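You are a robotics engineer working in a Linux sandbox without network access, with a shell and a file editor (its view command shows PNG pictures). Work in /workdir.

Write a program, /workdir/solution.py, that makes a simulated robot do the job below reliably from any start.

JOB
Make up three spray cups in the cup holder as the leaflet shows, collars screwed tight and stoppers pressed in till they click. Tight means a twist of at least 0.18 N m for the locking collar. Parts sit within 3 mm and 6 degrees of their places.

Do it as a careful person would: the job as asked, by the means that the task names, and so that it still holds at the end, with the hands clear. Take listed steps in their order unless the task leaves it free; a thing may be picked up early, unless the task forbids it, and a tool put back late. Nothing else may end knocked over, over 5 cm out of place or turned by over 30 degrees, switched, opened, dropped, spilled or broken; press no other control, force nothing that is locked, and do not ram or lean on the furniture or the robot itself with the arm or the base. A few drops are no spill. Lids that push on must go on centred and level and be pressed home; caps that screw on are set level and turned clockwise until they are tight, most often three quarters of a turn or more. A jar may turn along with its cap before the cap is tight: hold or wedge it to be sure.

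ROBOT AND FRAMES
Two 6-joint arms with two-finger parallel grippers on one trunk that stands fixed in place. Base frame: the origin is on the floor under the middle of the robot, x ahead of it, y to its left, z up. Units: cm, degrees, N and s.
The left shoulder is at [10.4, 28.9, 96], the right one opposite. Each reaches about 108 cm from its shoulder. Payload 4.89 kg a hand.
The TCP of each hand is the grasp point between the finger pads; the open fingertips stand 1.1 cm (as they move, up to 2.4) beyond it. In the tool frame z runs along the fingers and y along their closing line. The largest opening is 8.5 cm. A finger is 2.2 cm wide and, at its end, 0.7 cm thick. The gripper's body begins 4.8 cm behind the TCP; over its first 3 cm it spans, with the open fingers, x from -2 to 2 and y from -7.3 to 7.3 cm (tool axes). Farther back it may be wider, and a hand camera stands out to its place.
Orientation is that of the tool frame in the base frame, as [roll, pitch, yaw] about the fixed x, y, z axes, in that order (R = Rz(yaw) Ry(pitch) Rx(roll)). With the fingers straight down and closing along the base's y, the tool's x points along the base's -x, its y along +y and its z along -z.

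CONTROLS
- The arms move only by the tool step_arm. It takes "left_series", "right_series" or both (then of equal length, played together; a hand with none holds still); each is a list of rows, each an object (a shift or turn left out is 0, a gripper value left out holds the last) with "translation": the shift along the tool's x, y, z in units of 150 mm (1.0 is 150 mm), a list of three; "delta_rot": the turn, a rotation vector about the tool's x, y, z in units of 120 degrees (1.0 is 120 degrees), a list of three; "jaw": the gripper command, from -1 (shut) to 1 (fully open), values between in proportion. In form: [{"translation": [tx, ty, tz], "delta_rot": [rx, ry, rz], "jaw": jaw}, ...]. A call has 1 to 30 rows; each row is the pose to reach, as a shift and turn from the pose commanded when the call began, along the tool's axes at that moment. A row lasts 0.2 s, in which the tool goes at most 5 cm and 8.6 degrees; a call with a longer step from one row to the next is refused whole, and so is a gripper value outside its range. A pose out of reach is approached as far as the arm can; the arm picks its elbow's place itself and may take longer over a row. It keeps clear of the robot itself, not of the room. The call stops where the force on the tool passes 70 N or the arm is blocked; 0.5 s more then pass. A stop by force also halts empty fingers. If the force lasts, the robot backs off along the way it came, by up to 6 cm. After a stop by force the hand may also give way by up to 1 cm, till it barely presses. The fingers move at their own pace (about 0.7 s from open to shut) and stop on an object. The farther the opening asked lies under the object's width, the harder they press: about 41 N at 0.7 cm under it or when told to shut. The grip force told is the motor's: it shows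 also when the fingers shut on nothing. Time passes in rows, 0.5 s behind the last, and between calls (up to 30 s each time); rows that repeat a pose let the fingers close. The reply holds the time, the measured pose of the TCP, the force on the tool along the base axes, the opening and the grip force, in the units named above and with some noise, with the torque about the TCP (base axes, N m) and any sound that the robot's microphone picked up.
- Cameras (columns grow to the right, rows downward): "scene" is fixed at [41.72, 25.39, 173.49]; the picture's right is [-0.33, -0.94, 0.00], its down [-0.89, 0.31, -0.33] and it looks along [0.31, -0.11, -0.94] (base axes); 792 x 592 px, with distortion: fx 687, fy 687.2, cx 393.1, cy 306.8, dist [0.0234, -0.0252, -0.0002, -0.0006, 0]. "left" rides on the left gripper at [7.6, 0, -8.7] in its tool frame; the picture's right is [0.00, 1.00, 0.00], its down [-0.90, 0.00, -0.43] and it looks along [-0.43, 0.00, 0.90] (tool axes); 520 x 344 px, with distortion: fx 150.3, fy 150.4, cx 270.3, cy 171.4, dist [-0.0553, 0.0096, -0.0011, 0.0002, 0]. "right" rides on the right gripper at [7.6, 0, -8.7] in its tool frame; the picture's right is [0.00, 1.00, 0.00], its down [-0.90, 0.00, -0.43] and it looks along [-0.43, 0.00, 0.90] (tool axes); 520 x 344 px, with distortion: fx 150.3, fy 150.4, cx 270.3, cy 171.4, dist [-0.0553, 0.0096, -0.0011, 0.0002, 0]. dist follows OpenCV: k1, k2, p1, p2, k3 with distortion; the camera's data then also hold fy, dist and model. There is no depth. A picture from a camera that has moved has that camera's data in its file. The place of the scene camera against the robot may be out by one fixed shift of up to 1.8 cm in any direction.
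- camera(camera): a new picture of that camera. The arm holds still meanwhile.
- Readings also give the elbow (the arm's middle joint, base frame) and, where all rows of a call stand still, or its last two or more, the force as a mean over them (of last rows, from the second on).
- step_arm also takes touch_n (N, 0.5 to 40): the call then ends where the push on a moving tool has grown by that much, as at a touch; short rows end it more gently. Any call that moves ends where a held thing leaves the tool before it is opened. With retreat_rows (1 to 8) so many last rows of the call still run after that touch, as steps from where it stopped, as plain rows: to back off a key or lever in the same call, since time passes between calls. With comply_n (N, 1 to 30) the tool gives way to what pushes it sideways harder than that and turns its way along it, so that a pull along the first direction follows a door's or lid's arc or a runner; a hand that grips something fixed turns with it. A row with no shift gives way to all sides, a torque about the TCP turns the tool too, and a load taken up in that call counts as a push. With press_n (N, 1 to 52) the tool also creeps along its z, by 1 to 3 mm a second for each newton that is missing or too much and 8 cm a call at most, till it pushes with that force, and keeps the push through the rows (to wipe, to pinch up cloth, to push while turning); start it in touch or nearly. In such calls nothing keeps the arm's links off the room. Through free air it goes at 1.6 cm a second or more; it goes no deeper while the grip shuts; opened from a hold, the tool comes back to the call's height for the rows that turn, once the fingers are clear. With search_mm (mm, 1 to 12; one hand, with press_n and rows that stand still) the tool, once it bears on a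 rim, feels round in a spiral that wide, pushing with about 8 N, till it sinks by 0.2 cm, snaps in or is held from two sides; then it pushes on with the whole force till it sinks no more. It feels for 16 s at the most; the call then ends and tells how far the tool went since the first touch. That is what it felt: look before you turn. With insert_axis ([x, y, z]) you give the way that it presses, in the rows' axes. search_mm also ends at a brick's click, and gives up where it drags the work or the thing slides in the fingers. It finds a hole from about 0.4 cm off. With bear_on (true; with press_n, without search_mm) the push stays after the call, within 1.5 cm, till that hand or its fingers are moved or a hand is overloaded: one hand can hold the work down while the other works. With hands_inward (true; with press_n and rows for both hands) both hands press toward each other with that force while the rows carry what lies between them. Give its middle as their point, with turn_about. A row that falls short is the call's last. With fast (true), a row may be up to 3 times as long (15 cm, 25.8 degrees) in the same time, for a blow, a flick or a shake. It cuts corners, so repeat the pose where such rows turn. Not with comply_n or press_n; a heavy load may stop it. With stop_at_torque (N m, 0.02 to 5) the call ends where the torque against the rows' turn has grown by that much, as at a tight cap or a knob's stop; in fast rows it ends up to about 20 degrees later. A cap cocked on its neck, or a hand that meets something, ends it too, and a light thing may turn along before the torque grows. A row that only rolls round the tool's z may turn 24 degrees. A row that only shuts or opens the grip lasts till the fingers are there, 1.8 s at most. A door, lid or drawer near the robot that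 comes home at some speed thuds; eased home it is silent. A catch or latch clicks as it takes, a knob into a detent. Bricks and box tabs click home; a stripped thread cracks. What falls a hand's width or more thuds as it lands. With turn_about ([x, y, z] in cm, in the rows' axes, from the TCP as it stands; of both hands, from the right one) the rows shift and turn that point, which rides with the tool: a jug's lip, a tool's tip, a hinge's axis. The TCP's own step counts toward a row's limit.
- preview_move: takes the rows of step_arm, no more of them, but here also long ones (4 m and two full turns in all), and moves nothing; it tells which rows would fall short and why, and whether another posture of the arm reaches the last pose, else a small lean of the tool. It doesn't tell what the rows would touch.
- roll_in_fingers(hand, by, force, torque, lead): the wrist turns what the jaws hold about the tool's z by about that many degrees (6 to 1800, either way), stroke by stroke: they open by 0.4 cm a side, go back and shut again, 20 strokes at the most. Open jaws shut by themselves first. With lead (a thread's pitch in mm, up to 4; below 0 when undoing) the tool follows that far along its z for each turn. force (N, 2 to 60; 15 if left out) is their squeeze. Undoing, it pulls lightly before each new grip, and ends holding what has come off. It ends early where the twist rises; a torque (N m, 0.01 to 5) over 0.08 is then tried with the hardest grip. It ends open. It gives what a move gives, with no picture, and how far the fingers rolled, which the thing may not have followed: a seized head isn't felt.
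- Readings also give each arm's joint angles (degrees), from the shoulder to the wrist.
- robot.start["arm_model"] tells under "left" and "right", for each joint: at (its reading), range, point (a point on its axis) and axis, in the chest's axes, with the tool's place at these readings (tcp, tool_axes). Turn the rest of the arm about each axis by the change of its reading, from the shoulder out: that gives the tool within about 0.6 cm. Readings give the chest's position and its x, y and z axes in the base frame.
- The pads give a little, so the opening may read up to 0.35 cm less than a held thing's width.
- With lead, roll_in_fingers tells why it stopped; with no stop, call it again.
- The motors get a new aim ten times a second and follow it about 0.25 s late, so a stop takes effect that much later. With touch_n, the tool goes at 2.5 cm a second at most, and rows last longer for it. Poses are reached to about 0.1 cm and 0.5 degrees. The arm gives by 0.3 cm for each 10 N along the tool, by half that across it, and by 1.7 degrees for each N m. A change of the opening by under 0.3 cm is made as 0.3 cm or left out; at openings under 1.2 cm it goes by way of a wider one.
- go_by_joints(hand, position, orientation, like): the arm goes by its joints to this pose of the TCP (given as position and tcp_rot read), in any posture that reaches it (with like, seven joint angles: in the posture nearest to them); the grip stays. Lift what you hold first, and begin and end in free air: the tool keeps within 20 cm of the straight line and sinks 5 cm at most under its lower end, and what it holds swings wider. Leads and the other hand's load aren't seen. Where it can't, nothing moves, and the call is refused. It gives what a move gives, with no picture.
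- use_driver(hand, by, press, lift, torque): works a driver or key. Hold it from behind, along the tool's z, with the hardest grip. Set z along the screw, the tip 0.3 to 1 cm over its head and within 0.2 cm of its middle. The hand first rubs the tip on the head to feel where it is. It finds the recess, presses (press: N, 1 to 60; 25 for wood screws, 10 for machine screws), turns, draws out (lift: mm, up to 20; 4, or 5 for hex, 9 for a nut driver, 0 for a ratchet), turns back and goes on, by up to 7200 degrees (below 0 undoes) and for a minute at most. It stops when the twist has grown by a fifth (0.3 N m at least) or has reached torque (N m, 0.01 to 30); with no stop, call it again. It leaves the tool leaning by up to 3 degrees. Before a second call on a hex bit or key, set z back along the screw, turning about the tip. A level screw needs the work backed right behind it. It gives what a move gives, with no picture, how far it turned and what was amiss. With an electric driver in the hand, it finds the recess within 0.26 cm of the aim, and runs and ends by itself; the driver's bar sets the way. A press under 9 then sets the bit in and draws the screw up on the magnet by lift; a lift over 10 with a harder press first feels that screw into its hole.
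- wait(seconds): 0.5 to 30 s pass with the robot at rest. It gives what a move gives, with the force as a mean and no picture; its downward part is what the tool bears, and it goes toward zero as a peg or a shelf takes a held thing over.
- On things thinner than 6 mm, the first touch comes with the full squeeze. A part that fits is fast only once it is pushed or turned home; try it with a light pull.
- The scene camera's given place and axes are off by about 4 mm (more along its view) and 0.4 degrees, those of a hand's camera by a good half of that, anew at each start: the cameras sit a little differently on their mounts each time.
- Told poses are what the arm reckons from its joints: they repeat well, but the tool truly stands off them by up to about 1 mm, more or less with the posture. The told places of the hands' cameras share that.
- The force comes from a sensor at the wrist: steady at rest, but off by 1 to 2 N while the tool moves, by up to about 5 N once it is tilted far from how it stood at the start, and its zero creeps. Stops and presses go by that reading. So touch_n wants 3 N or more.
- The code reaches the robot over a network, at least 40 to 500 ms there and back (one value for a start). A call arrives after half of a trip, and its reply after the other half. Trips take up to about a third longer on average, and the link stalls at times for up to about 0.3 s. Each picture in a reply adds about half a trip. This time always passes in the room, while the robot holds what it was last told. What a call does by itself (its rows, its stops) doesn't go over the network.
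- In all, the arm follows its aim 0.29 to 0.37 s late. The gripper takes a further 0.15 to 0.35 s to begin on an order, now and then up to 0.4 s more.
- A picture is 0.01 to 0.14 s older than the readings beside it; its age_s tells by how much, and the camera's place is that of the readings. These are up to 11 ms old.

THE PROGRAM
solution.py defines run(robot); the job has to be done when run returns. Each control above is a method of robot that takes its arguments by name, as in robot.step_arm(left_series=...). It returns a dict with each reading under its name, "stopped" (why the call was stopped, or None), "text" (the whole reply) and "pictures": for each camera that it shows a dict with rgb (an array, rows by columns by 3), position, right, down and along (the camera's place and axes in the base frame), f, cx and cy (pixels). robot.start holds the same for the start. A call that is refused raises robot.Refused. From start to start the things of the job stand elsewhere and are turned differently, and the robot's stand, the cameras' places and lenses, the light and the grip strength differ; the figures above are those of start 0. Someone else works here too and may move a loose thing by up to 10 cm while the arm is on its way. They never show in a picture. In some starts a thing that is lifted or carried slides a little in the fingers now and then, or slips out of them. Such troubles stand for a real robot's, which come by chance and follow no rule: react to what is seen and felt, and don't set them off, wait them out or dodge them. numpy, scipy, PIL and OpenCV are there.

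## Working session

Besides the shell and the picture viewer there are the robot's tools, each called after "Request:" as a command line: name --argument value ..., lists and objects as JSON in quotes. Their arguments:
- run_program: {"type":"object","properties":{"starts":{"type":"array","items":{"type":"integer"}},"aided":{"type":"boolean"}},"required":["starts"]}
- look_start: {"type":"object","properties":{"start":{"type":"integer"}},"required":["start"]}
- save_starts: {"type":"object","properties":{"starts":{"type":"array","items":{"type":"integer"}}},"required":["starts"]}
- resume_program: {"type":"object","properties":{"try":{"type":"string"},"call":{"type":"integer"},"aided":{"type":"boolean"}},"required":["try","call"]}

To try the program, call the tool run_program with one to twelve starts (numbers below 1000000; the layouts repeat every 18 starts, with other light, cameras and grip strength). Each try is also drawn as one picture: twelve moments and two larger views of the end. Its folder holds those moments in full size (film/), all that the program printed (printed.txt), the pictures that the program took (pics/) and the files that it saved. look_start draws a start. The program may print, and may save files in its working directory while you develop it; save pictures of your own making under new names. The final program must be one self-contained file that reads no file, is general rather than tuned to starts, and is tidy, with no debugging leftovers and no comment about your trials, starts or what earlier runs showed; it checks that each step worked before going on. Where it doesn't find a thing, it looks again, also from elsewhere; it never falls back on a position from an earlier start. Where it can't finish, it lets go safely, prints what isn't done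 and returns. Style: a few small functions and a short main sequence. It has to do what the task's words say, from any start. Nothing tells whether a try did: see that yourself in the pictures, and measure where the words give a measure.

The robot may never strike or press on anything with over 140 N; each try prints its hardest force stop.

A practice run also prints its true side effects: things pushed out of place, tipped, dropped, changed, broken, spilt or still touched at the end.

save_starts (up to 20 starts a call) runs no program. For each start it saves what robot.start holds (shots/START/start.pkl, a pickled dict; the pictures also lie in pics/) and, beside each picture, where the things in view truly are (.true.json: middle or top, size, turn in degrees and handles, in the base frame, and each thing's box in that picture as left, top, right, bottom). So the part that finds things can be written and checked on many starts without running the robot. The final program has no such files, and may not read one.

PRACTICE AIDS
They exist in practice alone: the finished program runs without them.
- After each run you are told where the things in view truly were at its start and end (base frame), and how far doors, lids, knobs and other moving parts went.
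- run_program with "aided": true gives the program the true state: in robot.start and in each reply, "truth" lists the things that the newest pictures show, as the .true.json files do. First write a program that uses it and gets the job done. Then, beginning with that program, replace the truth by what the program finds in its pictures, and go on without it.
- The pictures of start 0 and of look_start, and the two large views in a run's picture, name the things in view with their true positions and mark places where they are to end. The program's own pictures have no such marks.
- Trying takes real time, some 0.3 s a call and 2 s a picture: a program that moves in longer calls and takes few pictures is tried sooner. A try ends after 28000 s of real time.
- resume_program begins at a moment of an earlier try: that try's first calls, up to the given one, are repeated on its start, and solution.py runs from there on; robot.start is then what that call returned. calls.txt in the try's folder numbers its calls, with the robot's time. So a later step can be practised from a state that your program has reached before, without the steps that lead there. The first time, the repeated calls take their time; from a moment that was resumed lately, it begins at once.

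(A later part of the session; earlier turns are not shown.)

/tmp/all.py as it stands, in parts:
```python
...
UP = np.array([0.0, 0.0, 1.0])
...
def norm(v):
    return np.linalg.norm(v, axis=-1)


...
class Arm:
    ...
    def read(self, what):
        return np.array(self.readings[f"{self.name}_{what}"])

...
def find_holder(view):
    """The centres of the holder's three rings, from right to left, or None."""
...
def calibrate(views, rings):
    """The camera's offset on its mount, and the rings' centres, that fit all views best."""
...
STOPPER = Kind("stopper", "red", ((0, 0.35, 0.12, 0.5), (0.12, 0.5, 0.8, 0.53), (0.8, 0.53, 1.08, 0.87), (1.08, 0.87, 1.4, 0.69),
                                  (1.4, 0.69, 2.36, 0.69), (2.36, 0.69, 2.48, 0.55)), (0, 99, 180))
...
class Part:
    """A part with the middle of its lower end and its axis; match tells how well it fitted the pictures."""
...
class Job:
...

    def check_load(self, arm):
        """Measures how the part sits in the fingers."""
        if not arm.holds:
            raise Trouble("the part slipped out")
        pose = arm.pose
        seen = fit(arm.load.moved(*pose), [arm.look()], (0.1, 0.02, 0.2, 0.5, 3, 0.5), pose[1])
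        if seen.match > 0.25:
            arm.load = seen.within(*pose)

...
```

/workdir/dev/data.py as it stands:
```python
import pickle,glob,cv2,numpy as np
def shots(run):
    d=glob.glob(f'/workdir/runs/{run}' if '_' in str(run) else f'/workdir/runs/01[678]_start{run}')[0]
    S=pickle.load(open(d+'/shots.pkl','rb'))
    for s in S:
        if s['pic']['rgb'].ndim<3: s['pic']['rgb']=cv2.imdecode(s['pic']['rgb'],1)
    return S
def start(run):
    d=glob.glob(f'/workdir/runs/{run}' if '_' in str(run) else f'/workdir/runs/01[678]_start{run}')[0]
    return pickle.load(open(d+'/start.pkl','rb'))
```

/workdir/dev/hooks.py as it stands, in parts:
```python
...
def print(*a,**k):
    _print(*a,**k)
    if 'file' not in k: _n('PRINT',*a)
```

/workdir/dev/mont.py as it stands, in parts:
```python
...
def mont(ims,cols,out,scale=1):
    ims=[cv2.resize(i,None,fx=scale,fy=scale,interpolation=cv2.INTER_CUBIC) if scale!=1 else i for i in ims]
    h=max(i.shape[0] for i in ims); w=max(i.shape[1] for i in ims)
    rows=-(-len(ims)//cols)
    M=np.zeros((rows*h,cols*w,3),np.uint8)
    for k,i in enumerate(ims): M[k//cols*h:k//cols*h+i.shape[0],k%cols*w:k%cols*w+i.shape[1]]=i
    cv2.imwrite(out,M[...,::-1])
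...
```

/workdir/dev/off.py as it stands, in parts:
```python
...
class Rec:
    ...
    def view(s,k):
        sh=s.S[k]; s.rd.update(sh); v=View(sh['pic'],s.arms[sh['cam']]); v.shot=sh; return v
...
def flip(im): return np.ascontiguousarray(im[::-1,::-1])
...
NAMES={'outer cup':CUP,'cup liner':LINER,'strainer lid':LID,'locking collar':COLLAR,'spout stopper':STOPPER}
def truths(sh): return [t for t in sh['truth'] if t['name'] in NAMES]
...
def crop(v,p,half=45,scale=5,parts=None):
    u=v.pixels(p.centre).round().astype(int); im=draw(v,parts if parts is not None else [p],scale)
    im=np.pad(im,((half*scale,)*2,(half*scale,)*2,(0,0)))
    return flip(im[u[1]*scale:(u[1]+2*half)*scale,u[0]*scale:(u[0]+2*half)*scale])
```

Request:
run_program --starts '[27,18,19,22]' --aided true

```text
start 27: the program ran to its end; ended at 1221 s after 639 calls; force stops 0; side effects: none; picture: runs/018_start27/film.png
truly, at the start (base frame, cm): outer cup middle [59.7, 40.1, 78.8], turned -90.0 degrees; cup liner middle [71.2, 39.5, 78.6], turned 62.0 degrees; strainer lid middle [57.7, -15.7, 77.0], turned -90.0 degrees; outer cup middle [59.7, 32.0, 78.8], turned -90.0 degrees; cup liner middle [72.1, 31.2, 78.6], turned -88.0 degrees; strainer lid middle [57.6, -23.7, 77.0], turned 39.0 degrees; outer cup middle [55.7, 22.6, 78.8], turned -39.0 degrees; cup liner middle [68.1, 23.9, 78.6], turned -90.0 degrees; strainer lid middle [54.6, -35.3, 77.0], turned -146.0 degrees; locking collar middle [67.2, -15.6, 76.0], turned -3.0 degrees; spout stopper middle [73.3, -15.7, 76.4], turned -90.0 degrees; locking collar middle [66.3, -24.5, 76.0], turned -90.0 degrees; spout stopper middle [73.3, -24.5, 76.4], turned -90.0 degrees; locking collar middle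 [66.3, -33.3, 76.0], turned -90.0 degrees; spout stopper middle [73.3, -33.3, 76.4], turned -90.0 degrees; cup board middle [63.9, 32.0, 74.6], turned -90.0 degrees
truly, at the end (base frame, cm): outer cup middle [67.9, 4.1, 78.6], turned 52.0 degrees; cup liner middle [67.9, 12.7, 78.9], turned -111.0 degrees; strainer lid middle [67.9, 12.7, 83.4], turned 168.0 degrees; outer cup middle [67.9, 12.7, 78.6], turned 131.0 degrees; cup liner middle [67.9, 4.0, 78.9], turned 150.0 degrees; strainer lid middle [67.9, 4.0, 83.4], turned -66.0 degrees; outer cup middle [68.0, -4.8, 78.6], turned 175.0 degrees; cup liner middle [68.0, -4.8, 78.9], turned 92.0 degrees; strainer lid middle [68.0, -4.8, 83.4], turned 129.0 degrees; locking collar middle [67.9, 12.7, 82.2], turned -129.0 degrees; spout stopper middle [67.9, 12.7, 85.6], turned -74.0 degrees; locking collar middle [68.0, -4.8, 82.2], turned -164.0 degrees; spout stopper middle [67.9, 4.0, 85.6], turned -67.0 degrees; locking collar middle [67.9, 4.1, 82.2], turned -110.0 degrees; spout stopper middle [68.0, -4.8, 85.6], turned -63.0 degrees; cup board middle [63.9, 32.0, 74.6], turned -90.0 degrees

start 18: the program ran to its end; ended at 325 s after 221 calls; force stops 0; side effects: none; picture: runs/018_start18/film.png
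truly, at the start (base frame, cm): outer cup middle [74.8, 45.2, 78.8], turned -90.0 degrees; cup liner middle [83.2, 45.1, 78.6], turned -90.0 degrees; strainer lid middle [72.7, -10.7, 77.0], turned -90.0 degrees; outer cup middle [71.1, 37.5, 78.8], turned 26.0 degrees; cup liner middle [83.2, 37.0, 78.6], turned -90.0 degrees; strainer lid middle [72.7, -19.5, 77.0], turned -90.0 degrees; outer cup middle [73.5, 25.3, 78.8], turned 21.0 degrees; cup liner middle [85.8, 26.6, 78.6], turned 65.0 degrees; strainer lid middle [69.5, -28.7, 77.0], turned -21.0 degrees; locking collar middle [81.3, -10.7, 76.0], turned -90.0 degrees; spout stopper middle [88.0, -8.7, 76.1], turned 167.0 degrees; locking collar middle [81.3, -19.5, 76.0], turned -90.0 degrees; spout stopper middle [88.3, -19.5, 76.4], turned -90.0 degrees; locking collar middle [79.4, -27.9, 76.0], turned 180.0 degrees; spout stopper middle [88.3, -28.3, 76.4], turned -90.0 degrees; cup board middle [79.0, 37.1, 74.6], turned -90.0 degrees
truly, at the end (base frame, cm): outer cup middle [82.9, 8.9, 78.6], turned -138.0 degrees; cup liner middle [82.9, 0.3, 78.9], turned 177.0 degrees; strainer lid middle [72.7, -10.7, 77.0], turned -90.0 degrees; outer cup middle [82.9, 17.7, 78.6], turned 16.0 degrees; cup liner middle [82.9, 9.0, 78.9], turned -139.0 degrees; strainer lid middle [72.7, -19.5, 77.0], turned -90.0 degrees; outer cup middle [82.9, 0.3, 78.6], turned 12.0 degrees; cup liner middle [85.8, 26.7, 78.6], turned 65.0 degrees; strainer lid middle [69.5, -28.7, 77.0], turned -21.0 degrees; locking collar middle [81.3, -10.7, 76.0], turned -90.0 degrees; spout stopper middle [88.0, -8.7, 76.1], turned 167.0 degrees; locking collar middle [81.3, -19.5, 76.0], turned -90.0 degrees; spout stopper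 middle [88.3, -19.5, 76.4], turned -90.0 degrees; locking collar middle [79.4, -27.9, 76.0], turned 180.0 degrees; spout stopper middle [88.3, -28.3, 76.4], turned -90.0 degrees; cup holder middle [82.9, 9.0, 75.7], turned -90.0 degrees
cup 3: the cup is no longer where it was; looking again
liner 3: no way to bring a liner to the holder; looking again
Not finished: the right arm fell short

start 19: the program ran to its end; ended at 1219 s after 723 calls; force stops 0; side effects: none; picture: runs/018_start19/film.png
truly, at the start (base frame, cm): outer cup middle [54.6, 44.3, 76.3], turned 85.0 degrees; cup liner middle [71.9, 48.7, 78.6], turned 83.0 degrees; strainer lid middle [62.7, -10.7, 77.0], turned -90.0 degrees; outer cup middle [64.7, 37.0, 78.8], turned -90.0 degrees; cup liner middle [60.8, 21.7, 77.4], turned 24.0 degrees; strainer lid middle [62.7, -19.5, 77.0], turned -90.0 degrees; outer cup middle [75.1, 37.5, 78.8], turned 139.0 degrees; cup liner middle [81.2, 34.0, 76.1], turned 114.0 degrees; strainer lid middle [60.7, -30.2, 77.0], turned -126.0 degrees; locking collar middle [71.3, -10.7, 76.0], turned -90.0 degrees; spout stopper middle [77.7, -15.3, 76.1], turned -60.0 degrees; locking collar middle [71.3, -19.5, 76.0], turned -90.0 degrees; spout stopper middle [78.3, -19.5, 76.4], turned -90.0 degrees; locking collar middle [69.4, -32.6, 75.8], turned -112.0 degrees; spout stopper middle [85.8, -30.5, 74.9], turned 151.0 degrees; cup board middle [68.9, 37.0, 74.6], turned -90.0 degrees
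truly, at the end (base frame, cm): outer cup middle [73.0, 17.7, 78.6], turned 62.0 degrees; cup liner middle [72.9, 0.1, 78.9], turned -97.0 degrees; strainer lid middle [73.0, 17.7, 83.4], turned 171.0 degrees; outer cup middle [73.0, 8.9, 78.6], turned 120.0 degrees; cup liner middle [73.0, 8.9, 78.9], turned -129.0 degrees; strainer lid middle [73.1, 8.9, 83.4], turned 167.0 degrees; outer cup middle [72.9, 0.1, 78.6], turned -16.0 degrees; cup liner middle [73.0, 17.7, 78.9], turned -51.0 degrees; strainer lid middle [72.9, 0.1, 83.4], turned 137.0 degrees; locking collar middle [73.0, 17.7, 82.2], turned 142.0 degrees; spout stopper middle [73.1, 8.9, 85.6], turned -177.0 degrees; locking collar middle [73.0, 8.9, 82.2], turned -158.0 degrees; spout stopper middle [73.0, 17.7, 85.6], turned -70.0 degrees; locking collar middle [72.9, 0.1, 82.2], turned -91.0 degrees; spout stopper middle [72.9, 0.1, 85.6], turned -116.0 degrees; cup board middle [68.9, 37.0, 74.6], turned -90.0 degrees
cup 1: the cup is no longer where it was; looking again

start 22: the program ran to its end; ended at 840 s after 448 calls; force stops 0; side effects: none; picture: runs/018_start22/film.png
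truly, at the start (base frame, cm): outer cup middle [69.5, 37.7, 78.8], turned -150.0 degrees; cup liner middle [82.5, 35.9, 76.1], turned -80.0 degrees; strainer lid middle [62.9, -18.8, 77.0], turned 167.0 degrees; outer cup middle [64.7, 27.0, 78.8], turned -90.0 degrees; cup liner middle [76.6, 27.5, 78.6], turned -69.0 degrees; strainer lid middle [62.7, -29.5, 77.0], turned -90.0 degrees; outer cup middle [63.4, 9.5, 76.3], turned -11.0 degrees; cup liner middle [75.4, 17.4, 78.6], turned -146.0 degrees; strainer lid middle [60.4, -43.3, 76.5], turned -76.0 degrees; locking collar middle [71.3, -20.7, 76.0], turned -90.0 degrees; spout stopper middle [78.3, -20.7, 76.4], turned -90.0 degrees; locking collar middle [72.4, -30.3, 76.0], turned 104.0 degrees; spout stopper middle [78.1, -27.0, 76.1], turned 168.0 degrees; locking collar middle [74.5, -41.7, 76.0], turned -118.0 degrees; spout stopper middle [80.8, -38.6, 76.1], turned -102.0 degrees; cup board middle [68.9, 27.0, 74.6], turned -90.0 degrees
truly, at the end (base frame, cm): outer cup middle [72.8, -0.9, 78.6], turned 137.0 degrees; cup liner middle [62.6, -9.0, 76.1], turned 99.0 degrees; strainer lid middle [62.9, -18.8, 77.0], turned 167.0 degrees; outer cup middle [72.8, -9.7, 78.6], turned -114.0 degrees; cup liner middle [68.1, 25.7, 78.6], turned -68.0 degrees; strainer lid middle [62.7, -29.5, 77.0], turned -90.0 degrees; outer cup middle [72.8, 7.8, 78.6], turned -8.0 degrees; cup liner middle [75.4, 17.4, 78.6], turned -146.0 degrees; strainer lid middle [60.4, -43.3, 76.5], turned -76.0 degrees; locking collar middle [71.3, -20.7, 76.0], turned -90.0 degrees; spout stopper middle [78.3, -20.7, 76.4], turned -90.0 degrees; locking collar middle [72.4, -30.3, 76.0], turned 104.0 degrees;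 spout stopper middle [78.1, -27.0, 76.1], turned 168.0 degrees; locking collar middle [74.5, -41.7, 76.0], turned -118.0 degrees; spout stopper middle [80.8, -38.6, 76.1], turned -102.0 degrees; lid board middle [69.9, -29.5, 75.0], turned -90.0 degrees
liner 1: the top of the stack is not as it should be; looking again
liner 1: the top of the stack is not as it should be; looking again
liner 1: the top of the stack is not as it should be; looking again
liner 1: the top of the stack is not as it should be; looking again
liner 1: the top of the stack is not as it should be; looking again
liner 1: the top of the stack is not as it should be; looking again
liner 1: the top of the stack is not as it should be; looking again
liner 1: the top of the stack is not as it should be; looking again
liner 1: the top of the stack is not as it should be; looking again
Not finished: liner 1 could not be put in place
```

```bash
cd /workdir; grep '^#' runs/018_start19/log.txt | grep -v 'load pre' | cut -c3-150
```

```text
t76 c44 FOUND cup:3 liner:3 lid:3 collar:3 stopper:3 sock 2 minmatch 0.6
t76 c44 PLAN cup [64.75 36.95 78.78] 0 left lean 0 tw 0 cost 0.0 | tilt 0 roll -2 -> [72.86  0.14 78.6 ] tilt 0 roll -2 
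t98 c49 sight left 0 [ 0.02 -0.07  0.  ] [72.94  0.11 77.25]
t103 c53 PRINT cup 1: the cup is no longer where it was; looking again
t132 c78 FOUND cup:3 liner:3 lid:3 collar:3 stopper:3 sock 3 minmatch 0.42
t132 c78 PLAN cup [75.14 37.44 78.84] 0 left lean 0 tw 0 cost 0.1 | tilt 0 roll -12 -> [72.86  0.14 78.6 ] tilt 0 roll -2 
t152 c83 sight left 0 [ 0.   -0.06  0.  ] [72.94  0.11 77.25]
t156 c87 approach True err [ 0.06 -0.06  0.  ] tilt 0/0
t164 c91 picked 4.88 26.8 err [ 0.1  -0.01  0.06] tilt 0/0
t164 c92 load post [-0.09  0.04  8.17] err [ 0.04 -0.    0.07] tilt 1/0
t169 c96 load post [-0.09  0.04  8.17] err [ 0.04 -0.03  0.04] tilt 0/0
t178 c101 placed short 0.04 err [ 0.04 -0.05  0.  ] tilt 0/0
t178 c102 PLAN cup [70.2  29.78 78.89] 0 left lean 0 tw 0 cost 0.2 | tilt 0 roll -3 -> [72.87  8.94 78.6 ] tilt 0 roll 4 
t181 c105 sight left 1 [-0.02 -0.09  0.  ] [72.94  8.91 77.25]
t185 c109 approach True err [ 0.03 -0.11 -0.03] tilt 0/0
t193 c113 picked 4.88 26.7 err [ 0.04 -0.   -0.01] tilt 0/0
t193 c114 load post [0.01 0.03 8.14] err [ 0.08 -0.    0.  ] tilt 1/0
t199 c118 load post [0.01 0.03 8.14] err [ 0.11 -0.12 -0.03] tilt 0/1
t208 c123 placed short 0.0 err [ 0.02 -0.08  0.  ] tilt 0/0
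t208 c124 PLAN cup [54.62 44.2  76.26] 87 left lean 87 tw 180 cost 4.5 | tilt 0 roll 19 -> [61.87 12.94 76.33] tilt 0 roll -61 STAGE
t213 c127 approach True err [ 0.03 -0.08 -0.1 ] tilt 87/87
t222 c131 picked 4.68 30.1 err [-0.    0.   -0.15] tilt 87/87
t222 c132 load post [-3.95 -0.01  0.95] err [ 0.08 -0.01 -0.05] tilt 88/87
t227 c136 load post [-3.94 -0.01  0.97] err [ 0.08 -0.01 -0.01] tilt 87/87
t236 c141 placed short -0.04 err [0.07 0.04 0.03] tilt 87/87
t236 c142 PLAN cup [61.78 12.79 76.25] 87 left lean 30 tw 0 cost 3.9 | tilt 57 roll 103 -> [72.88 17.74 78.6 ] tilt 30 roll 22 
t241 c146 sight left 2 [ 0.   -0.06  0.  ] [72.94 17.71 77.25]
t249 c150 approach True err [-0.02 -0.07 -0.01] tilt 87/87
t256 c154 picked 4.88 27.3 err [-0.02 -0.06  0.01] tilt 87/87
t256 c155 load post [ 3.31 -0.03  7.63] err [ 0.14  0.09 -0.15] tilt 87/87
t264 c159 load post [ 3.31 -0.03  7.63] err [ 0.23 -0.12 -0.09] tilt 0/0
t274 c164 placed short -0.1 err [ 0.14 -0.15  0.  ] tilt 0/0
t274 c165 PLAN liner [71.93 48.63 78.64] 0 left lean 0 tw 180 cost 0.1 | tilt 0 roll 1 -> [72.86  0.14 78.9 ] tilt 0 roll 18 
t279 c168 sight left 0 [-0.04 -0.1   4.95] err [-0.   -0.09  0.  ] tilt 0/0
t283 c171 approach True err [ 0.04 -0.07  0.04] tilt 0/0
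t291 c175 picked 4.48 7.8 err [-0.   -0.11  0.  ] tilt 0/0
t291 c176 load post [-0.1  -0.05  8.26] err [ 0.1  -0.07 -0.05] tilt 0/0
t298 c180 load post [-0.1  -0.05  8.26] err [-0.01 -0.14  0.  ] tilt 0/0
t309 c185 placed short -0.2 err [-0.   -0.09  0.  ] tilt 0/0
t309 c186 PLAN liner [60.87 21.65 77.43] 0 left lean 0 tw 180 cost 0.1 | tilt 0 roll 1 -> [72.87  8.94 78.9 ] tilt 0 roll 24 
t312 c189 sight left 1 [-0.05 -0.1   4.95] err [-0.01 -0.09  0.  ] tilt 0/0
t317 c192 approach True err [ 0.08 -0.09 -0.04] tilt 0/0
t325 c196 picked 4.44 8.0 err [ 0.04 -0.11 -0.1 ] tilt 0/0
t325 c197 load post [-0.03 -0.04  8.14] err [ 0.11 -0.12 -0.09] tilt 0/0
t329 c201 load post [-0.03 -0.04  8.14] err [ 0.07 -0.13 -0.03] tilt 0/1
t340 c206 placed short -0.18 err [-0.01 -0.09  0.  ] tilt 0/0
t340 c207 PLAN liner [81.21 33.88 76.17] 85 left lean 55 tw 0 cost 6.6 | tilt 35 roll 0 -> [72.88 17.74 78.9 ] tilt 55 roll 18 
t343 c210 sight left 2 [-0.09 -0.02  4.95] err [ 0.05 -0.11  0.  ] tilt 0/0
t346 c213 approach True err [ 0.05 -0.16  0.03] tilt 84/84
t355 c217 picked 4.44 7.5 err [ 0.19 -0.05  0.07] tilt 84/84
t355 c218 load post [5.38 0.   5.32] err [ 0.1  -0.14 -0.07] tilt 84/84
t362 c222 load post [5.38 0.   5.32] err [ 0.15 -0.31  0.1 ] tilt 0/2
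t372 c227 placed short -0.16 err [ 0.05 -0.11  0.  ] tilt 0/0
t372 c228 PLAN lid [ 62.62 -10.66  77.08] 0 left lean 0 tw 180 cost 0.1 | tilt 0 roll 0 -> [72.88 17.74 83.4 ] tilt 0 roll 1 
t376 c231 sight left 2 [-0.1   0.06  5.05] err [ 0.04 -0.03  0.  ] tilt 0/0
t379 c234 approach True err [-0.09 -0.01  0.16] tilt 0/0
t387 c238 picked 1.68 21.0 err [-0.11 -0.01  0.12] tilt 0/0
t387 c239 load post [-0.01 -0.01  4.99] err [-0.07 -0.02  0.13] tilt 1/0
t392 c243 load post [-0.02 -0.01  4.99] err [-0.02 -0.11  0.19] tilt 0/1
t400 c248 placed short 0.21 err [-0.06 -0.03 -0.  ] tilt 0/0
t400 c249 PLAN lid [ 62.58 -19.48  77.08] 0 right lean 0 tw 0 cost 0.3 | tilt 0 roll -1 -> [72.87  8.94 83.4 ] tilt 0 roll -2 
t409 c254 sight right 1 [ 0.03 -0.08  5.05] err [-0.07 -0.01  0.  ] tilt 0/0
t414 c257 approach True err [-0.13  0.01  0.09] tilt 0/0
t422 c261 picked 1.68 34.7 err [-0.16  0.03  0.1 ] tilt 0/0
t422 c262 load post [-0.02  0.03  4.98] err [-0.14  0.04  0.1 ] tilt 0/0
t429 c266 load post [-0.06  0.04  4.92] err [-0.12  0.03  0.19] tilt 0/1
t437 c271 placed short 0.17 err [-0.07 -0.01 -0.  ] tilt 0/0
t437 c272 PLAN lid [ 60.55 -30.17  77.05] 0 right lean 0 tw 180 cost 0.0 | tilt 0 roll 5 -> [72.86  0.14 83.4 ] tilt 0 roll 2 
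t442 c275 sight right 0 [0.03 0.01 5.05] err [-0.09  0.08  0.  ] tilt 0/0
t446 c278 approach True err [-0.14  0.03  0.1 ] tilt 0/0
t453 c282 picked 1.68 25.0 err [-0.19  0.05  0.12] tilt 0/0
t453 c283 load post [-0.04  0.05  4.97] err [-0.16  0.04  0.15] tilt 0/0
t458 c287 load post [-0.07  0.05  4.94] err [-0.16  0.03  0.17] tilt 0/0
t467 c292 placed short 0.18 err [-0.09  0.08 -0.  ] tilt 0/0
t467 c293 PLAN collar [ 71.18 -10.69  75.88] 0 left lean 0 tw 180 cost 0.4 | tilt 0 roll 22 -> [72.88 17.74 82.5 ] tilt 0 roll 41 
t478 c298 sight left 2 [-0.07 -0.03  7.95] err [-0.03 -0.12 -0.  ] tilt 0/0
t481 c301 approach True err [-0.11 -0.01 -0.06] tilt 0/0
t490 c305 picked 5.72 33.6 err [-0.09  0.04 -0.09] tilt 0/0
t490 c306 load post [0.03 0.03 2.57] err [-0.05 -0.02 -0.32] tilt 4/0
t494 c310 load post [0.03 0.03 2.77] err [ 0.07 -0.1  -0.5 ] tilt 2/4
t504 c315 placed short -0.24 err [ 0.07 -0.12 -0.  ] tilt 0/0
t507 c319 sight left 2 [-0.1  -0.12  7.95] err [ 0.04 -0.21 -0.  ] tilt 0/0
t644 c395 screwed err [-0.03 -0.02  0.3 ] tilt 0/0
t644 c395 PLAN collar [ 71.16 -19.49  75.89] 0 right lean 0 tw 180 cost 0.4 | tilt 0 roll -0 -> [72.87  8.94 82.5 ] tilt 0 roll -42 
t654 c400 sight right 1 [ 0.21 -0.07  7.95] err [ 0.11  0.   -0.  ] tilt 0/0
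t659 c403 approach True err [-0.15  0.01 -0.1 ] tilt 0/0
t668 c407 picked 5.76 33.8 err [-0.19  0.   -0.09] tilt 0/0
t668 c408 load post [0.04 0.03 2.6 ] err [-0.11  0.   -0.33] tilt 6/0
t675 c412 load post [-0.    0.04  2.75] err [ 0.08 -0.05 -0.49] tilt 3/6
t684 c417 placed short -0.14 err [ 0.11 -0.1  -0.  ] tilt 0/0
t694 c423 sight left 1 [-0.11 -0.04  7.95] err [-0.07 -0.13 -0.  ] tilt 0/0
t830 c499 screwed err [0.11 0.   0.3 ] tilt 0/0
t830 c499 PLAN collar [ 69.22 -32.61  75.8 ] 23 right lean 0 tw 0 cost 0.8 | tilt 23 roll 75 -> [72.86  0.14 82.5 ] tilt 0 roll -38 
t840 c505 sight right 0 [ 0.07 -0.04  7.95] err [-0.05  0.03 -0.  ] tilt 0/0
t844 c508 approach True err [-0.16  0.04 -0.02] tilt 23/21
t852 c512 picked 5.8 34.3 err [-0.01  0.12 -0.01] tilt 23/21
t852 c513 load post [-0.  -0.   2.7] err [-0.02  0.21 -0.29] tilt 27/21
t859 c517 load post [-0.05  0.01  2.84] err [-0.01  0.08 -0.53] tilt 2/6
t869 c522 placed short -0.19 err [-0.05  0.03 -0.  ] tilt 0/0
t878 c528 sight left 0 [ 0.05 -0.2   7.95] err [ 0.09 -0.19 -0.  ] tilt 0/0
t1011 c604 screwed err [-0.15  0.03  0.3 ] tilt 0/0
t1011 c604 PLAN stopper [ 78.23 -19.55  76.34] 0 right lean 15 tw 0 cost 2.0 | tilt 15 roll -2 -> [72.88 17.74 85.69] tilt 15 roll -7 
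t1025 c610 sight right 2 [ 0.16 -0.13  7.95] err [ 0.09 -0.06  0.3 ] tilt 0/0
t1031 c613 approach True err [-0.15 -0.03  0.07] tilt 0/0
t1040 c617 picked 1.36 35.0 err [-0.16 -0.04  0.02] tilt 0/1
t1040 c618 load post [ 0.36 -0.    3.93] err [-0.16 -0.03  0.04] tilt 0/1
t1045 c622 load post [ 0.35 -0.    3.91] err [-0.06 -0.08  0.04] tilt 0/0
t1054 c627 placed short 0.13 err [ 0.09 -0.06 -0.01] tilt 0/0
t1069 c635 pressed err [-0.01 -0.06  0.09] tilt 0/0
t1069 c635 PLAN stopper [ 85.82 -30.5   74.84] 99 right lean 45 tw 0 cost 4.9 | tilt 54 roll 73 -> [72.87  8.94 85.69] tilt 45 roll 8 
t1078 c640 sight right 1 [ 0.19 -0.09  7.95] err [ 0.09 -0.02  0.3 ] tilt 0/0
t1082 c643 approach False err [-0.1  0.   0.1] tilt 99/99
t1082 c643 PLAN stopper [ 77.63 -15.27  76.07] 99 right lean 45 tw 0 cost 5.2 | tilt 54 roll 114 -> [72.87  8.94 85.69] tilt 45 roll 8 
t1088 c647 sight right 1 [ 0.19 -0.11  7.95] err [ 0.09 -0.04  0.3 ] tilt 0/0
t1092 c650 approach True err [-0.14  0.06  0.12] tilt 99/99
t1100 c654 picked 1.4 35.1 err [-0.08  0.    0.1 ] tilt 99/99
t1100 c655 load post [ 1.1  -0.09  3.71] err [-0.07  0.07  0.09] tilt 99/99
t1109 c659 load post [ 0.98 -0.09  3.52] err [-0.19 -0.08  0.14] tilt 1/3
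t1117 c664 placed short 0.24 err [-0.01 -0.04 -0.01] tilt 0/0
t1133 c672 pressed err [-0.11 -0.04  0.09] tilt 0/0
t1133 c672 PLAN stopper [ 85.7 -30.5  75. ] 99 right lean 99 tw 180 cost 5.4 | tilt 0 roll 113 -> [61.87  0.94 74.86] tilt 0 roll 27 STAGE
t1143 c677 approach True err [-0.08  0.    0.12] tilt 99/99
t1151 c681 picked 1.36 35.0 err [-0.1   0.    0.14] tilt 99/99
t1151 c682 load post [-2.41 -0.09  1.56] err [-0.11 -0.01  0.19] tilt 99/99
t1158 c686 load post [-2.41 -0.09  1.56] err [ 0.09 -0.06  0.15] tilt 99/99
t1166 c691 placed short 0.16 err [ 0.07 -0.06 -0.04] tilt 99/99
t1166 c692 PLAN stopper [61.86  0.99 74.83] 99 right lean 45 tw 180 cost 4.9 | tilt 54 roll 26 -> [72.86  0.14 85.69] tilt 45 roll 62 
t1171 c696 sight right 0 [ 0.14 -0.07  7.95] err [-0.08  0.    0.3 ] tilt 0/0
t1175 c699 approach True err [-0.   -0.02  0.06] tilt 99/99
t1183 c703 picked 1.4 23.4 err [-0.11  0.05  0.01] tilt 99/98
t1183 c704 load post [-1.02  0.04  3.71] err [-0.1   0.05 -0.01] tilt 99/98
t1190 c708 load post [-0.98  0.04  3.81] err [0.04 0.05 0.01] tilt 1/3
t1198 c713 placed short 0.08 err [ 0.02  0.   -0.01] tilt 0/0
t1215 c721 pressed err [0.02 0.   0.09] tilt 0/0
```

```bash
cd /workdir; awk '$1>=316 && $1<=352' runs/018_start19/log.txt | grep -v '^#' | cut -c1-260; echo; grep -n "snap" runs/018_start19/log.txt | cut -c1-250;  grep '^#' runs/018_start18/log.txt | tail -8 | cut -c1-200; tail -4 runs/018_start18/log.txt | cut -c1-400
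```

```text
316 camera left shot 81
317 t506.4 r419 L 6  [80.44, 16.26, 90.53] [179.7, 0.2, 169.9] F [-0.5, 0.9, 0.0] M [-0.13, -0.07, 0.0] o 7.04 0.0
318 t507.4 r419 L 1  [80.44, 16.47, 90.67] [-179.8, 0.0, 169.8] F [-0.1, 0.4, -0.1] M [-0.08, -0.03, 0.0] o 7.04 0.0
319 camera left shot 82
320 t513.2 r422 L 23  [72.81, 17.54, 89.09] [-180.0, 0.3, -24.0] F [-0.8, 0.3, -0.7] M [-0.05, -0.09, 0.01] o 7.04 0.1
321 t514.2 r422 L 1  [72.89, 17.61, 89.07] [179.9, 0.3, -24.5] F [-0.2, 0.8, -0.1] M [-0.12, -0.02, -0.01] o 7.04 0.0
322 t515.1 r423 L 1  [72.82, 17.51, 86.6] [-179.7, -0.4, -24.5] F [-0.2, 1.1, -0.9] M [-0.17, -0.02, 0.03] o 7.04 0.1
323 t517.1 r424 L 6 {'touch_n': 8} [72.77, 17.67, 84.02] [179.8, -0.2, -24.0] F [-0.4, 0.3, -0.5] M [-0.03, -0.06, 0.03] o 7.04 0.0
324 t519.3 r426 L 1  [72.8, 17.67, 84.07] [179.9, -0.1, -24.0] F [-0.1, 0.9, -0.6] M [-0.12, -0.02, 0.0] o 5.76 34.9
325 t522.9 r433 L 14 {'press_n': 13, 'stop_at_torque': 0.3} [72.9, 17.63, 83.9] [179.9, 0.2, 176.0] F [-0.7, 0.5, 11.5] M [0.07, -0.06, 0.05] o 5.76 34.6
326 t526.5 r441 L 14 {'press_n': 13, 'stop_at_torque': 0.3} [72.88, 17.64, 83.76] [179.9, -0.2, 16.0] F [0.4, 1.6, 11.9] M [-0.13, 0.03, 0.04] o 5.76 34.5
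327 t528.3 r444 L 1  [72.87, 17.63, 83.78] [179.9, -0.2, 16.0] F [-0.2, 1.0, -0.3] M [-0.15, -0.04, 0.0] o 7.08 0.0
328 t529.3 r445 L 1  [72.8, 17.55, 85.99] [179.9, -0.2, 16.0] F [0.5, 0.5, -0.3] M [-0.08, 0.08, -0.01] o 7.08 0.1
329 t534.5 r447 L 22  [72.81, 17.6, 86.3] [-179.8, -0.1, 179.7] F [-0.3, 0.7, -0.1] M [-0.11, -0.03, 0.02] o 7.08 0.0
330 t539.5 r449 L 21  [72.82, 17.68, 86.66] [179.7, 0.1, -24.3] F [-0.1, 0.9, 1.1] M [-0.12, -0.01, 0.01] o 7.08 0.1
331 t541.5 r450 L 6 {'touch_n': 8} [72.93, 17.56, 84.1] [179.7, 0.1, -24.4] F [-0.5, 1.4, -0.2] M [-0.21, -0.08, 0.06] o 7.08 0.0
332 t543.5 r453 L 1  [72.9, 17.58, 84.14] [-179.9, -0.1, -24.1] F [-0.3, 1.2, 2.5] M [-0.1, -0.01, 0.0] o 5.8 34.3
333 t545.6 r458 L 7 {'press_n': 13, 'stop_at_torque': 0.3} [72.97, 17.65, 84.07] [-180.0, 0.2, -103.8] F [-1.2, 2.4, 13.2] M [0.07, 0.08, 0.08] o 5.8 34.6
334 t547.8 r462 L 7 {'press_n': 13, 'stop_at_torque': 0.3} [72.99, 17.63, 84.07] [179.8, 0.2, 176.2] F [-0.4, 2.9, 12.2] M [0.04, -0.06, 0.09] o 5.8 35.2
335 t549.6 r465 L 1  [72.98, 17.62, 84.08] [179.8, 0.2, 176.1] F [-0.4, 0.6, -0.1] M [-0.11, -0.07, 0.04] o 7.0 0.0
336 t550.6 r465 L 1  [72.72, 17.54, 86.02] [179.8, 0.2, 176.1] F [0.3, 0.3, -0.6] M [-0.04, 0.05, 0.0] o 7.0 0.0
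337 t555.0 r467 L 18  [72.9, 17.6, 86.63] [-179.8, 0.4, 44.8] F [-0.7, -0.1, -1.0] M [0.01, -0.11, -0.01] o 7.0 0.0
338 t558.2 r468 R 10  [61.04, 15.64, 88.67] [179.8, 58.3, -170.1] F [-1.1, -0.9, -1.5] M [0.21, -0.24, 0.12] o 6.2 0.0
339 t559.1 r469 R 1  [61.23, 15.58, 86.19] [-179.7, 57.9, -169.6] F [-0.9, -0.5, -1.3] M [0.17, -0.18, 0.1] o 6.2 0.0
340 t560.4 r470 R 2  [66.99, 16.68, 82.53] [179.9, 58.1, -170.1] F [-1.8, -0.8, -1.2] M [0.2, -0.27, 0.14] o 6.2 0.1
341 t563.4 r471 R 11 {'touch_n': 8} [71.15, 17.33, 79.87] [179.9, 58.2, -170.1] F [-1.3, -0.5, -1.4] M [0.14, -0.25, 0.08] o 6.2 0.0
342 t565.4 r474 R 1  [71.14, 17.34, 79.86] [179.8, 58.2, -170.1] F [-1.3, -0.7, -1.3] M [0.16, -0.25, 0.12] o 4.68 34.5
343 t566.4 r475 L 1  [72.83, 17.65, 86.61] [-179.8, 0.0, 44.8] F [-0.6, 1.1, -0.1] M [-0.12, -0.1, 0.0] o 7.0 0.0
344 t568.4 r479 L 6 {'touch_n': 8} [72.87, 17.55, 84.15] [179.8, -0.2, 45.3] F [0.1, 1.1, 1.2] M [-0.15, 0.02, 0.01] o 7.0 0.3
345 t570.6 r483 L 1  [72.88, 17.52, 84.1] [179.9, -0.1, 45.2] F [-0.1, 0.5, -0.2] M [-0.05, 0.08, 0.05] o 5.8 34.5
346 t572.0 r486 L 22 {'stop_at_torque': 0.3} [72.88, 17.52, 84.1] [179.9, -0.1, 42.3] F [-0.4, 1.5, 0.3] M [-0.09, 0.07, -0.18] o 5.8 35.5 stopped in row 3 (left hand): the torque grew by the amount asked; the commanded pose is now the measured one
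347 t573.4 r488 L 1  [72.88, 17.52, 84.11] [179.9, -0.1, 42.4] F [-0.1, 1.0, -0.3] M [-0.15, -0.08, 0.02] o 7.0 0.1
348 t574.5 r491 L 1  [72.81, 17.56, 86.64] [179.9, -0.1, 42.4] F [-0.4, 0.5, -0.5] M [-0.09, -0.06, 0.01] o 7.0 0.0
349 t575.5 r492 L 1  [72.9, 17.63, 86.65] [179.9, -0.1, 45.1] F [-0.3, 1.2, 0.4] M [-0.18, -0.06, 0.0] o 7.0 0.1
350 t577.5 r496 L 6 {'touch_n': 8} [72.83, 17.62, 84.16] [-180.0, -0.1, 45.0] F [-0.5, 0.9, 2.1] M [-0.05, -0.04, 0.01] o 7.0 0.9
351 t579.6 r500 L 1  [72.81, 17.55, 84.18] [180.0, 0.1, 44.9] F [0.2, -1.2, 2.5] M [-0.15, -0.25, -0.03] o 5.76 34.9
352 t580.8 r503 L 22 {'stop_at_torque': 0.3} [72.83, 17.51, 84.18] [180.0, 0.1, 43.7] F [-0.5, 1.2, 0.4] M [-0.04, -0.01, -0.27] o 5.76 35.0 stopped in row 3 (left hand): the torque grew by the amount asked; the commanded pose is now the measured one

770:634 t1068.2 r1116 L 8 {'press_n': 25} [73.04, 17.53, 89.3] [179.6, 0.5, 170.6] F [-4.1, 2.5, 25.1] M [-0.08, -0.02, 0.02] o 0.0 24.9 heard: snap
820:671 t1131.4 r1166 L 8 {'press_n': 25} [73.02, 8.76, 89.3] [-179.8, 0.4, 163.9] F [-2.5, 1.4, 24.3] M [-0.03, 0.03, 0.04] o 0.0 24.9 heard: snap
887:720 t1213.3 r1229 L 8 {'press_n': 25} [72.95, -0.12, 89.3] [179.9, 0.7, 157.5] F [-2.7, 1.8, 24.3] M [-0.03, 0.1, 0.05] o 0.0 25.0 heard: snap
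# t278 c179 picked 4.5 7.3 err [ 0.03 -0.05 -0.02] tilt 0/0
# t278 c179 load pre  [-0.03 -0.04  8.09] err [ 0.03 -0.05 -0.02] tilt 0/0
# t278 c180 load post [-0.11 -0.03  8.04] err [ 0.13 -0.04  0.03] tilt 0/0
# t282 c183 load pre  [-0.11 -0.03  8.04] err [ 0.12 -0.13  0.03] tilt 1/1
# t282 c184 load post [-0.11 -0.03  8.04] err [ 0.12 -0.13  0.03] tilt 1/1
# t291 c189 placed short -0.21 err [ 0.09 -0.08  0.  ] tilt 0/0
# t291 c190 PRINT liner 3: no way to bring a liner to the holder; looking again
# t325 c221 PRINT Not finished: the right arm fell short
219 camera right shot 61
220 t323.9 r283 R 5  [81.41, 1.1, 96.02] [180.0, 0.0, -179.9] F [0.6, 0.4, -0.6] M [-0.05, 0.09, 0.01] o 8.53 0.0
221 t325.0 r283 R 1  [83.44, 2.17, 96.01] [179.8, 0.2, 179.7] F [0.3, 0.1, -0.5] M [-0.01, 0.05, 0.01] o 8.53 0.0 right hand out of reach, approached as far as the arm can: row 1 (row 1: joint 3 at its end (1 is at the shoul
# t325 c221 PRINT Not finished: the right arm fell short
```

```bash
cd /workdir; grep -E '^#.*(FOUND|PRINT|PLAN)' runs/018_start18/log.txt | cut -c3-150; grep -E '^#.*(FOUND|PRINT)' runs/018_start22/log.txt | cut -c3-150 | head -8
cat > dev/shots.py <<'E'
# usage: shots.py run tag [indices...] : montage of crops round the picture centre
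import sys; exec(open('/workdir/dev/off.py').read())
S=shots(sys.argv[1]); L=[s for s in S if s['tag']==sys.argv[2]]; print(len(L))
if len(sys.argv)>3: L=[L[int(i)] for i in sys.argv[3:]]
mont([flip(s['pic']['rgb'][20:320,120:420]) for s in L[:15]],5 if len(L)>6 else 3,'/workdir/pics/a.png',1 if len(L)>6 else 1.5)
E
python - <<'E'
exec(open('/workdir/dev/off.py').read())
ims=[]
for run,idx in(('018_start22',[2,3]),('018_start19',[4,5,6,7,8,10,13]),('018_start27',[3,4,7,9,15]),('018_start18',[5])):
    L=[s for s in shots(run) if s['tag']=='sight']
    ims+=[flip(L[i]['pic']['rgb'][30:180,195:345]) for i in idx]
mont(ims,5,'/workdir/pics/a.png',1.6)
E
```

```text
t66 c44 FOUND cup:3 liner:3 lid:3 collar:3 stopper:3 sock 3 minmatch 0.54
t66 c44 PLAN cup [73.58 25.32 78.83] 0 left lean 0 tw 0 cost 0.7 | tilt 0 roll 3 -> [82.92  0.27 78.6 ] tilt 0 roll 0 
t114 c68 PLAN cup [74.86 45.24 78.84] 0 left lean 0 tw 180 cost 0.4 | tilt 0 roll -20 -> [82.92  9.07 78.6 ] tilt 0 roll -4 
t144 c90 PLAN cup [71.1  37.52 78.81] 0 left lean 0 tw 0 cost 0.1 | tilt 0 roll 3 -> [82.91 17.87 78.6 ] tilt 0 roll 2 
t158 c97 PRINT cup 3: the cup is no longer where it was; looking again
t186 c124 FOUND cup:1 liner:2 lid:3 collar:3 stopper:3 sock 1 minmatch 0.49
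t186 c124 PLAN cup [75.95 32.07 78.88] 0 left lean 0 tw 0 cost 0.1 | tilt 0 roll 3 -> [82.91 17.87 78.6 ] tilt 0 roll 2 
t227 c148 PLAN liner [83.25 45.15 78.7 ] 0 left lean 0 tw 180 cost 0.9 | tilt 0 roll -34 -> [82.92  0.27 78.9 ] tilt 0 roll 20 
t260 c169 PLAN liner [83.21 37.06 78.69] 0 left lean 0 tw 180 cost 0.4 | tilt 0 roll -4 -> [82.92  9.07 78.9 ] tilt 0 roll 26 
t291 c190 PRINT liner 3: no way to bring a liner to the holder; looking again
t325 c221 PRINT Not finished: the right arm fell short
t75 c44 FOUND cup:3 liner:3 lid:3 collar:3 stopper:3 sock 2 minmatch 0.54
t209 c116 PRINT liner 1: the top of the stack is not as it should be; looking again
t244 c143 FOUND cup:0 liner:3 lid:3 collar:3 stopper:3 sock 2 minmatch 0.54
t272 c148 PRINT liner 1: the top of the stack is not as it should be; looking again
t314 c181 FOUND cup:0 liner:3 lid:3 collar:3 stopper:3 sock 2 minmatch 0.45
t344 c186 PRINT liner 1: the top of the stack is not as it should be; looking again
t379 c213 FOUND cup:0 liner:3 lid:3 collar:3 stopper:3 sock 2 minmatch 0.55
t409 c218 PRINT liner 1: the top of the stack is not as it should be; looking again
```

View /workdir/pics/a.png

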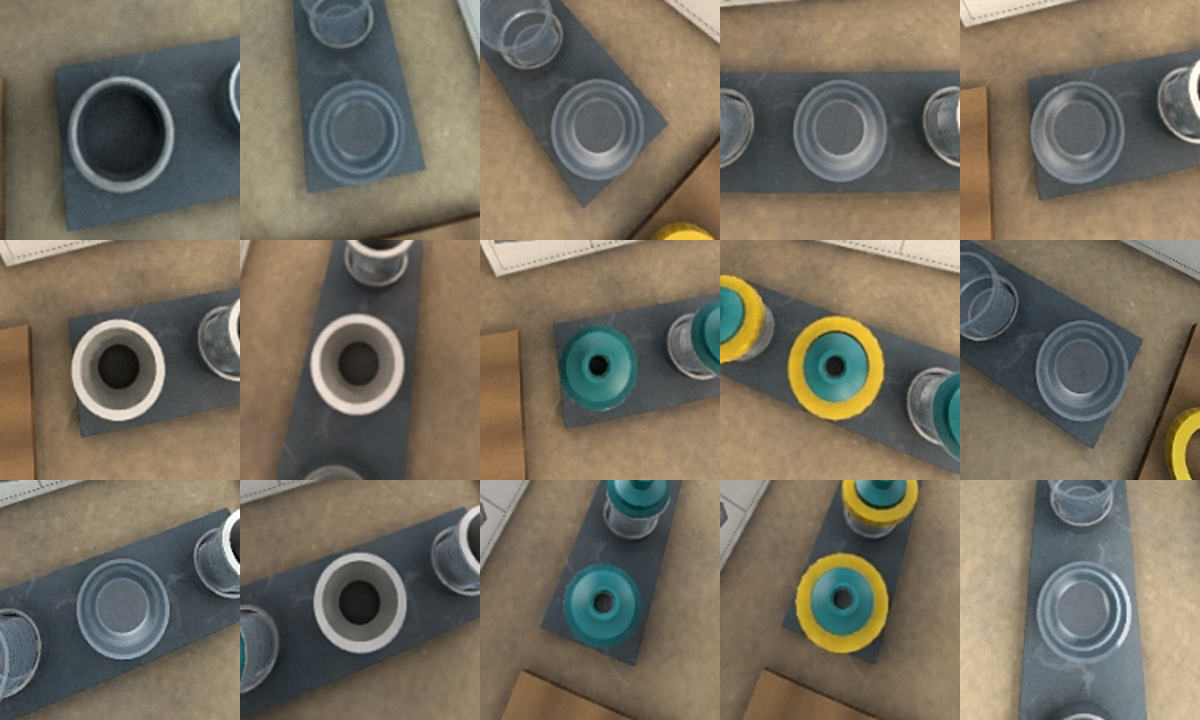

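```bash
cd /workdir; cat >> dev/off.py <<'E'
def replay(run):
    r=Rec(run)
    for cam in('left','right'):
        ks=[k for k,sh in enumerate(r.S) if sh['cam']==cam and sh['tag']=='set_up'][:5]; V=[r.view(k) for k in ks]
        r.arms[cam].mount,r.arms[cam].rings=calibrate(V,find_holder(V[0]))
    return r
def pose_of(sh): return np.array(sh[sh['cam']+'_position']),Rotation.from_euler('xyz',sh[sh['cam']+'_tcp_rot'],degrees=True).as_matrix()
E
cat > /tmp/t.py <<'E'
exec(open('/workdir/dev/off.py').read())
r=replay('018_start19'); ks=[k for k,sh in enumerate(r.S) if sh['tag']=='check_load']; print(len(ks)); ims=[]
for j in (0,1,7,9,13,14,17,20,21,27,29,33):
    v=r.view(ks[j]); P,R=pose_of(v.shot); t=min(truths(v.shot),key=lambda t:norm(P+4*R[:,2]-t['centre'])); k=NAMES[t['name']]
    p=Part(k,np.array(t['centre'])-k.height/2*UP,UP); h=50 if k is not STOPPER else 25
    ims.append(crop(v,p,h,3 if h==50 else 6))
mont(ims,4,'/workdir/pics/a.png')
E
python /tmp/t.py
```

```text
34
```

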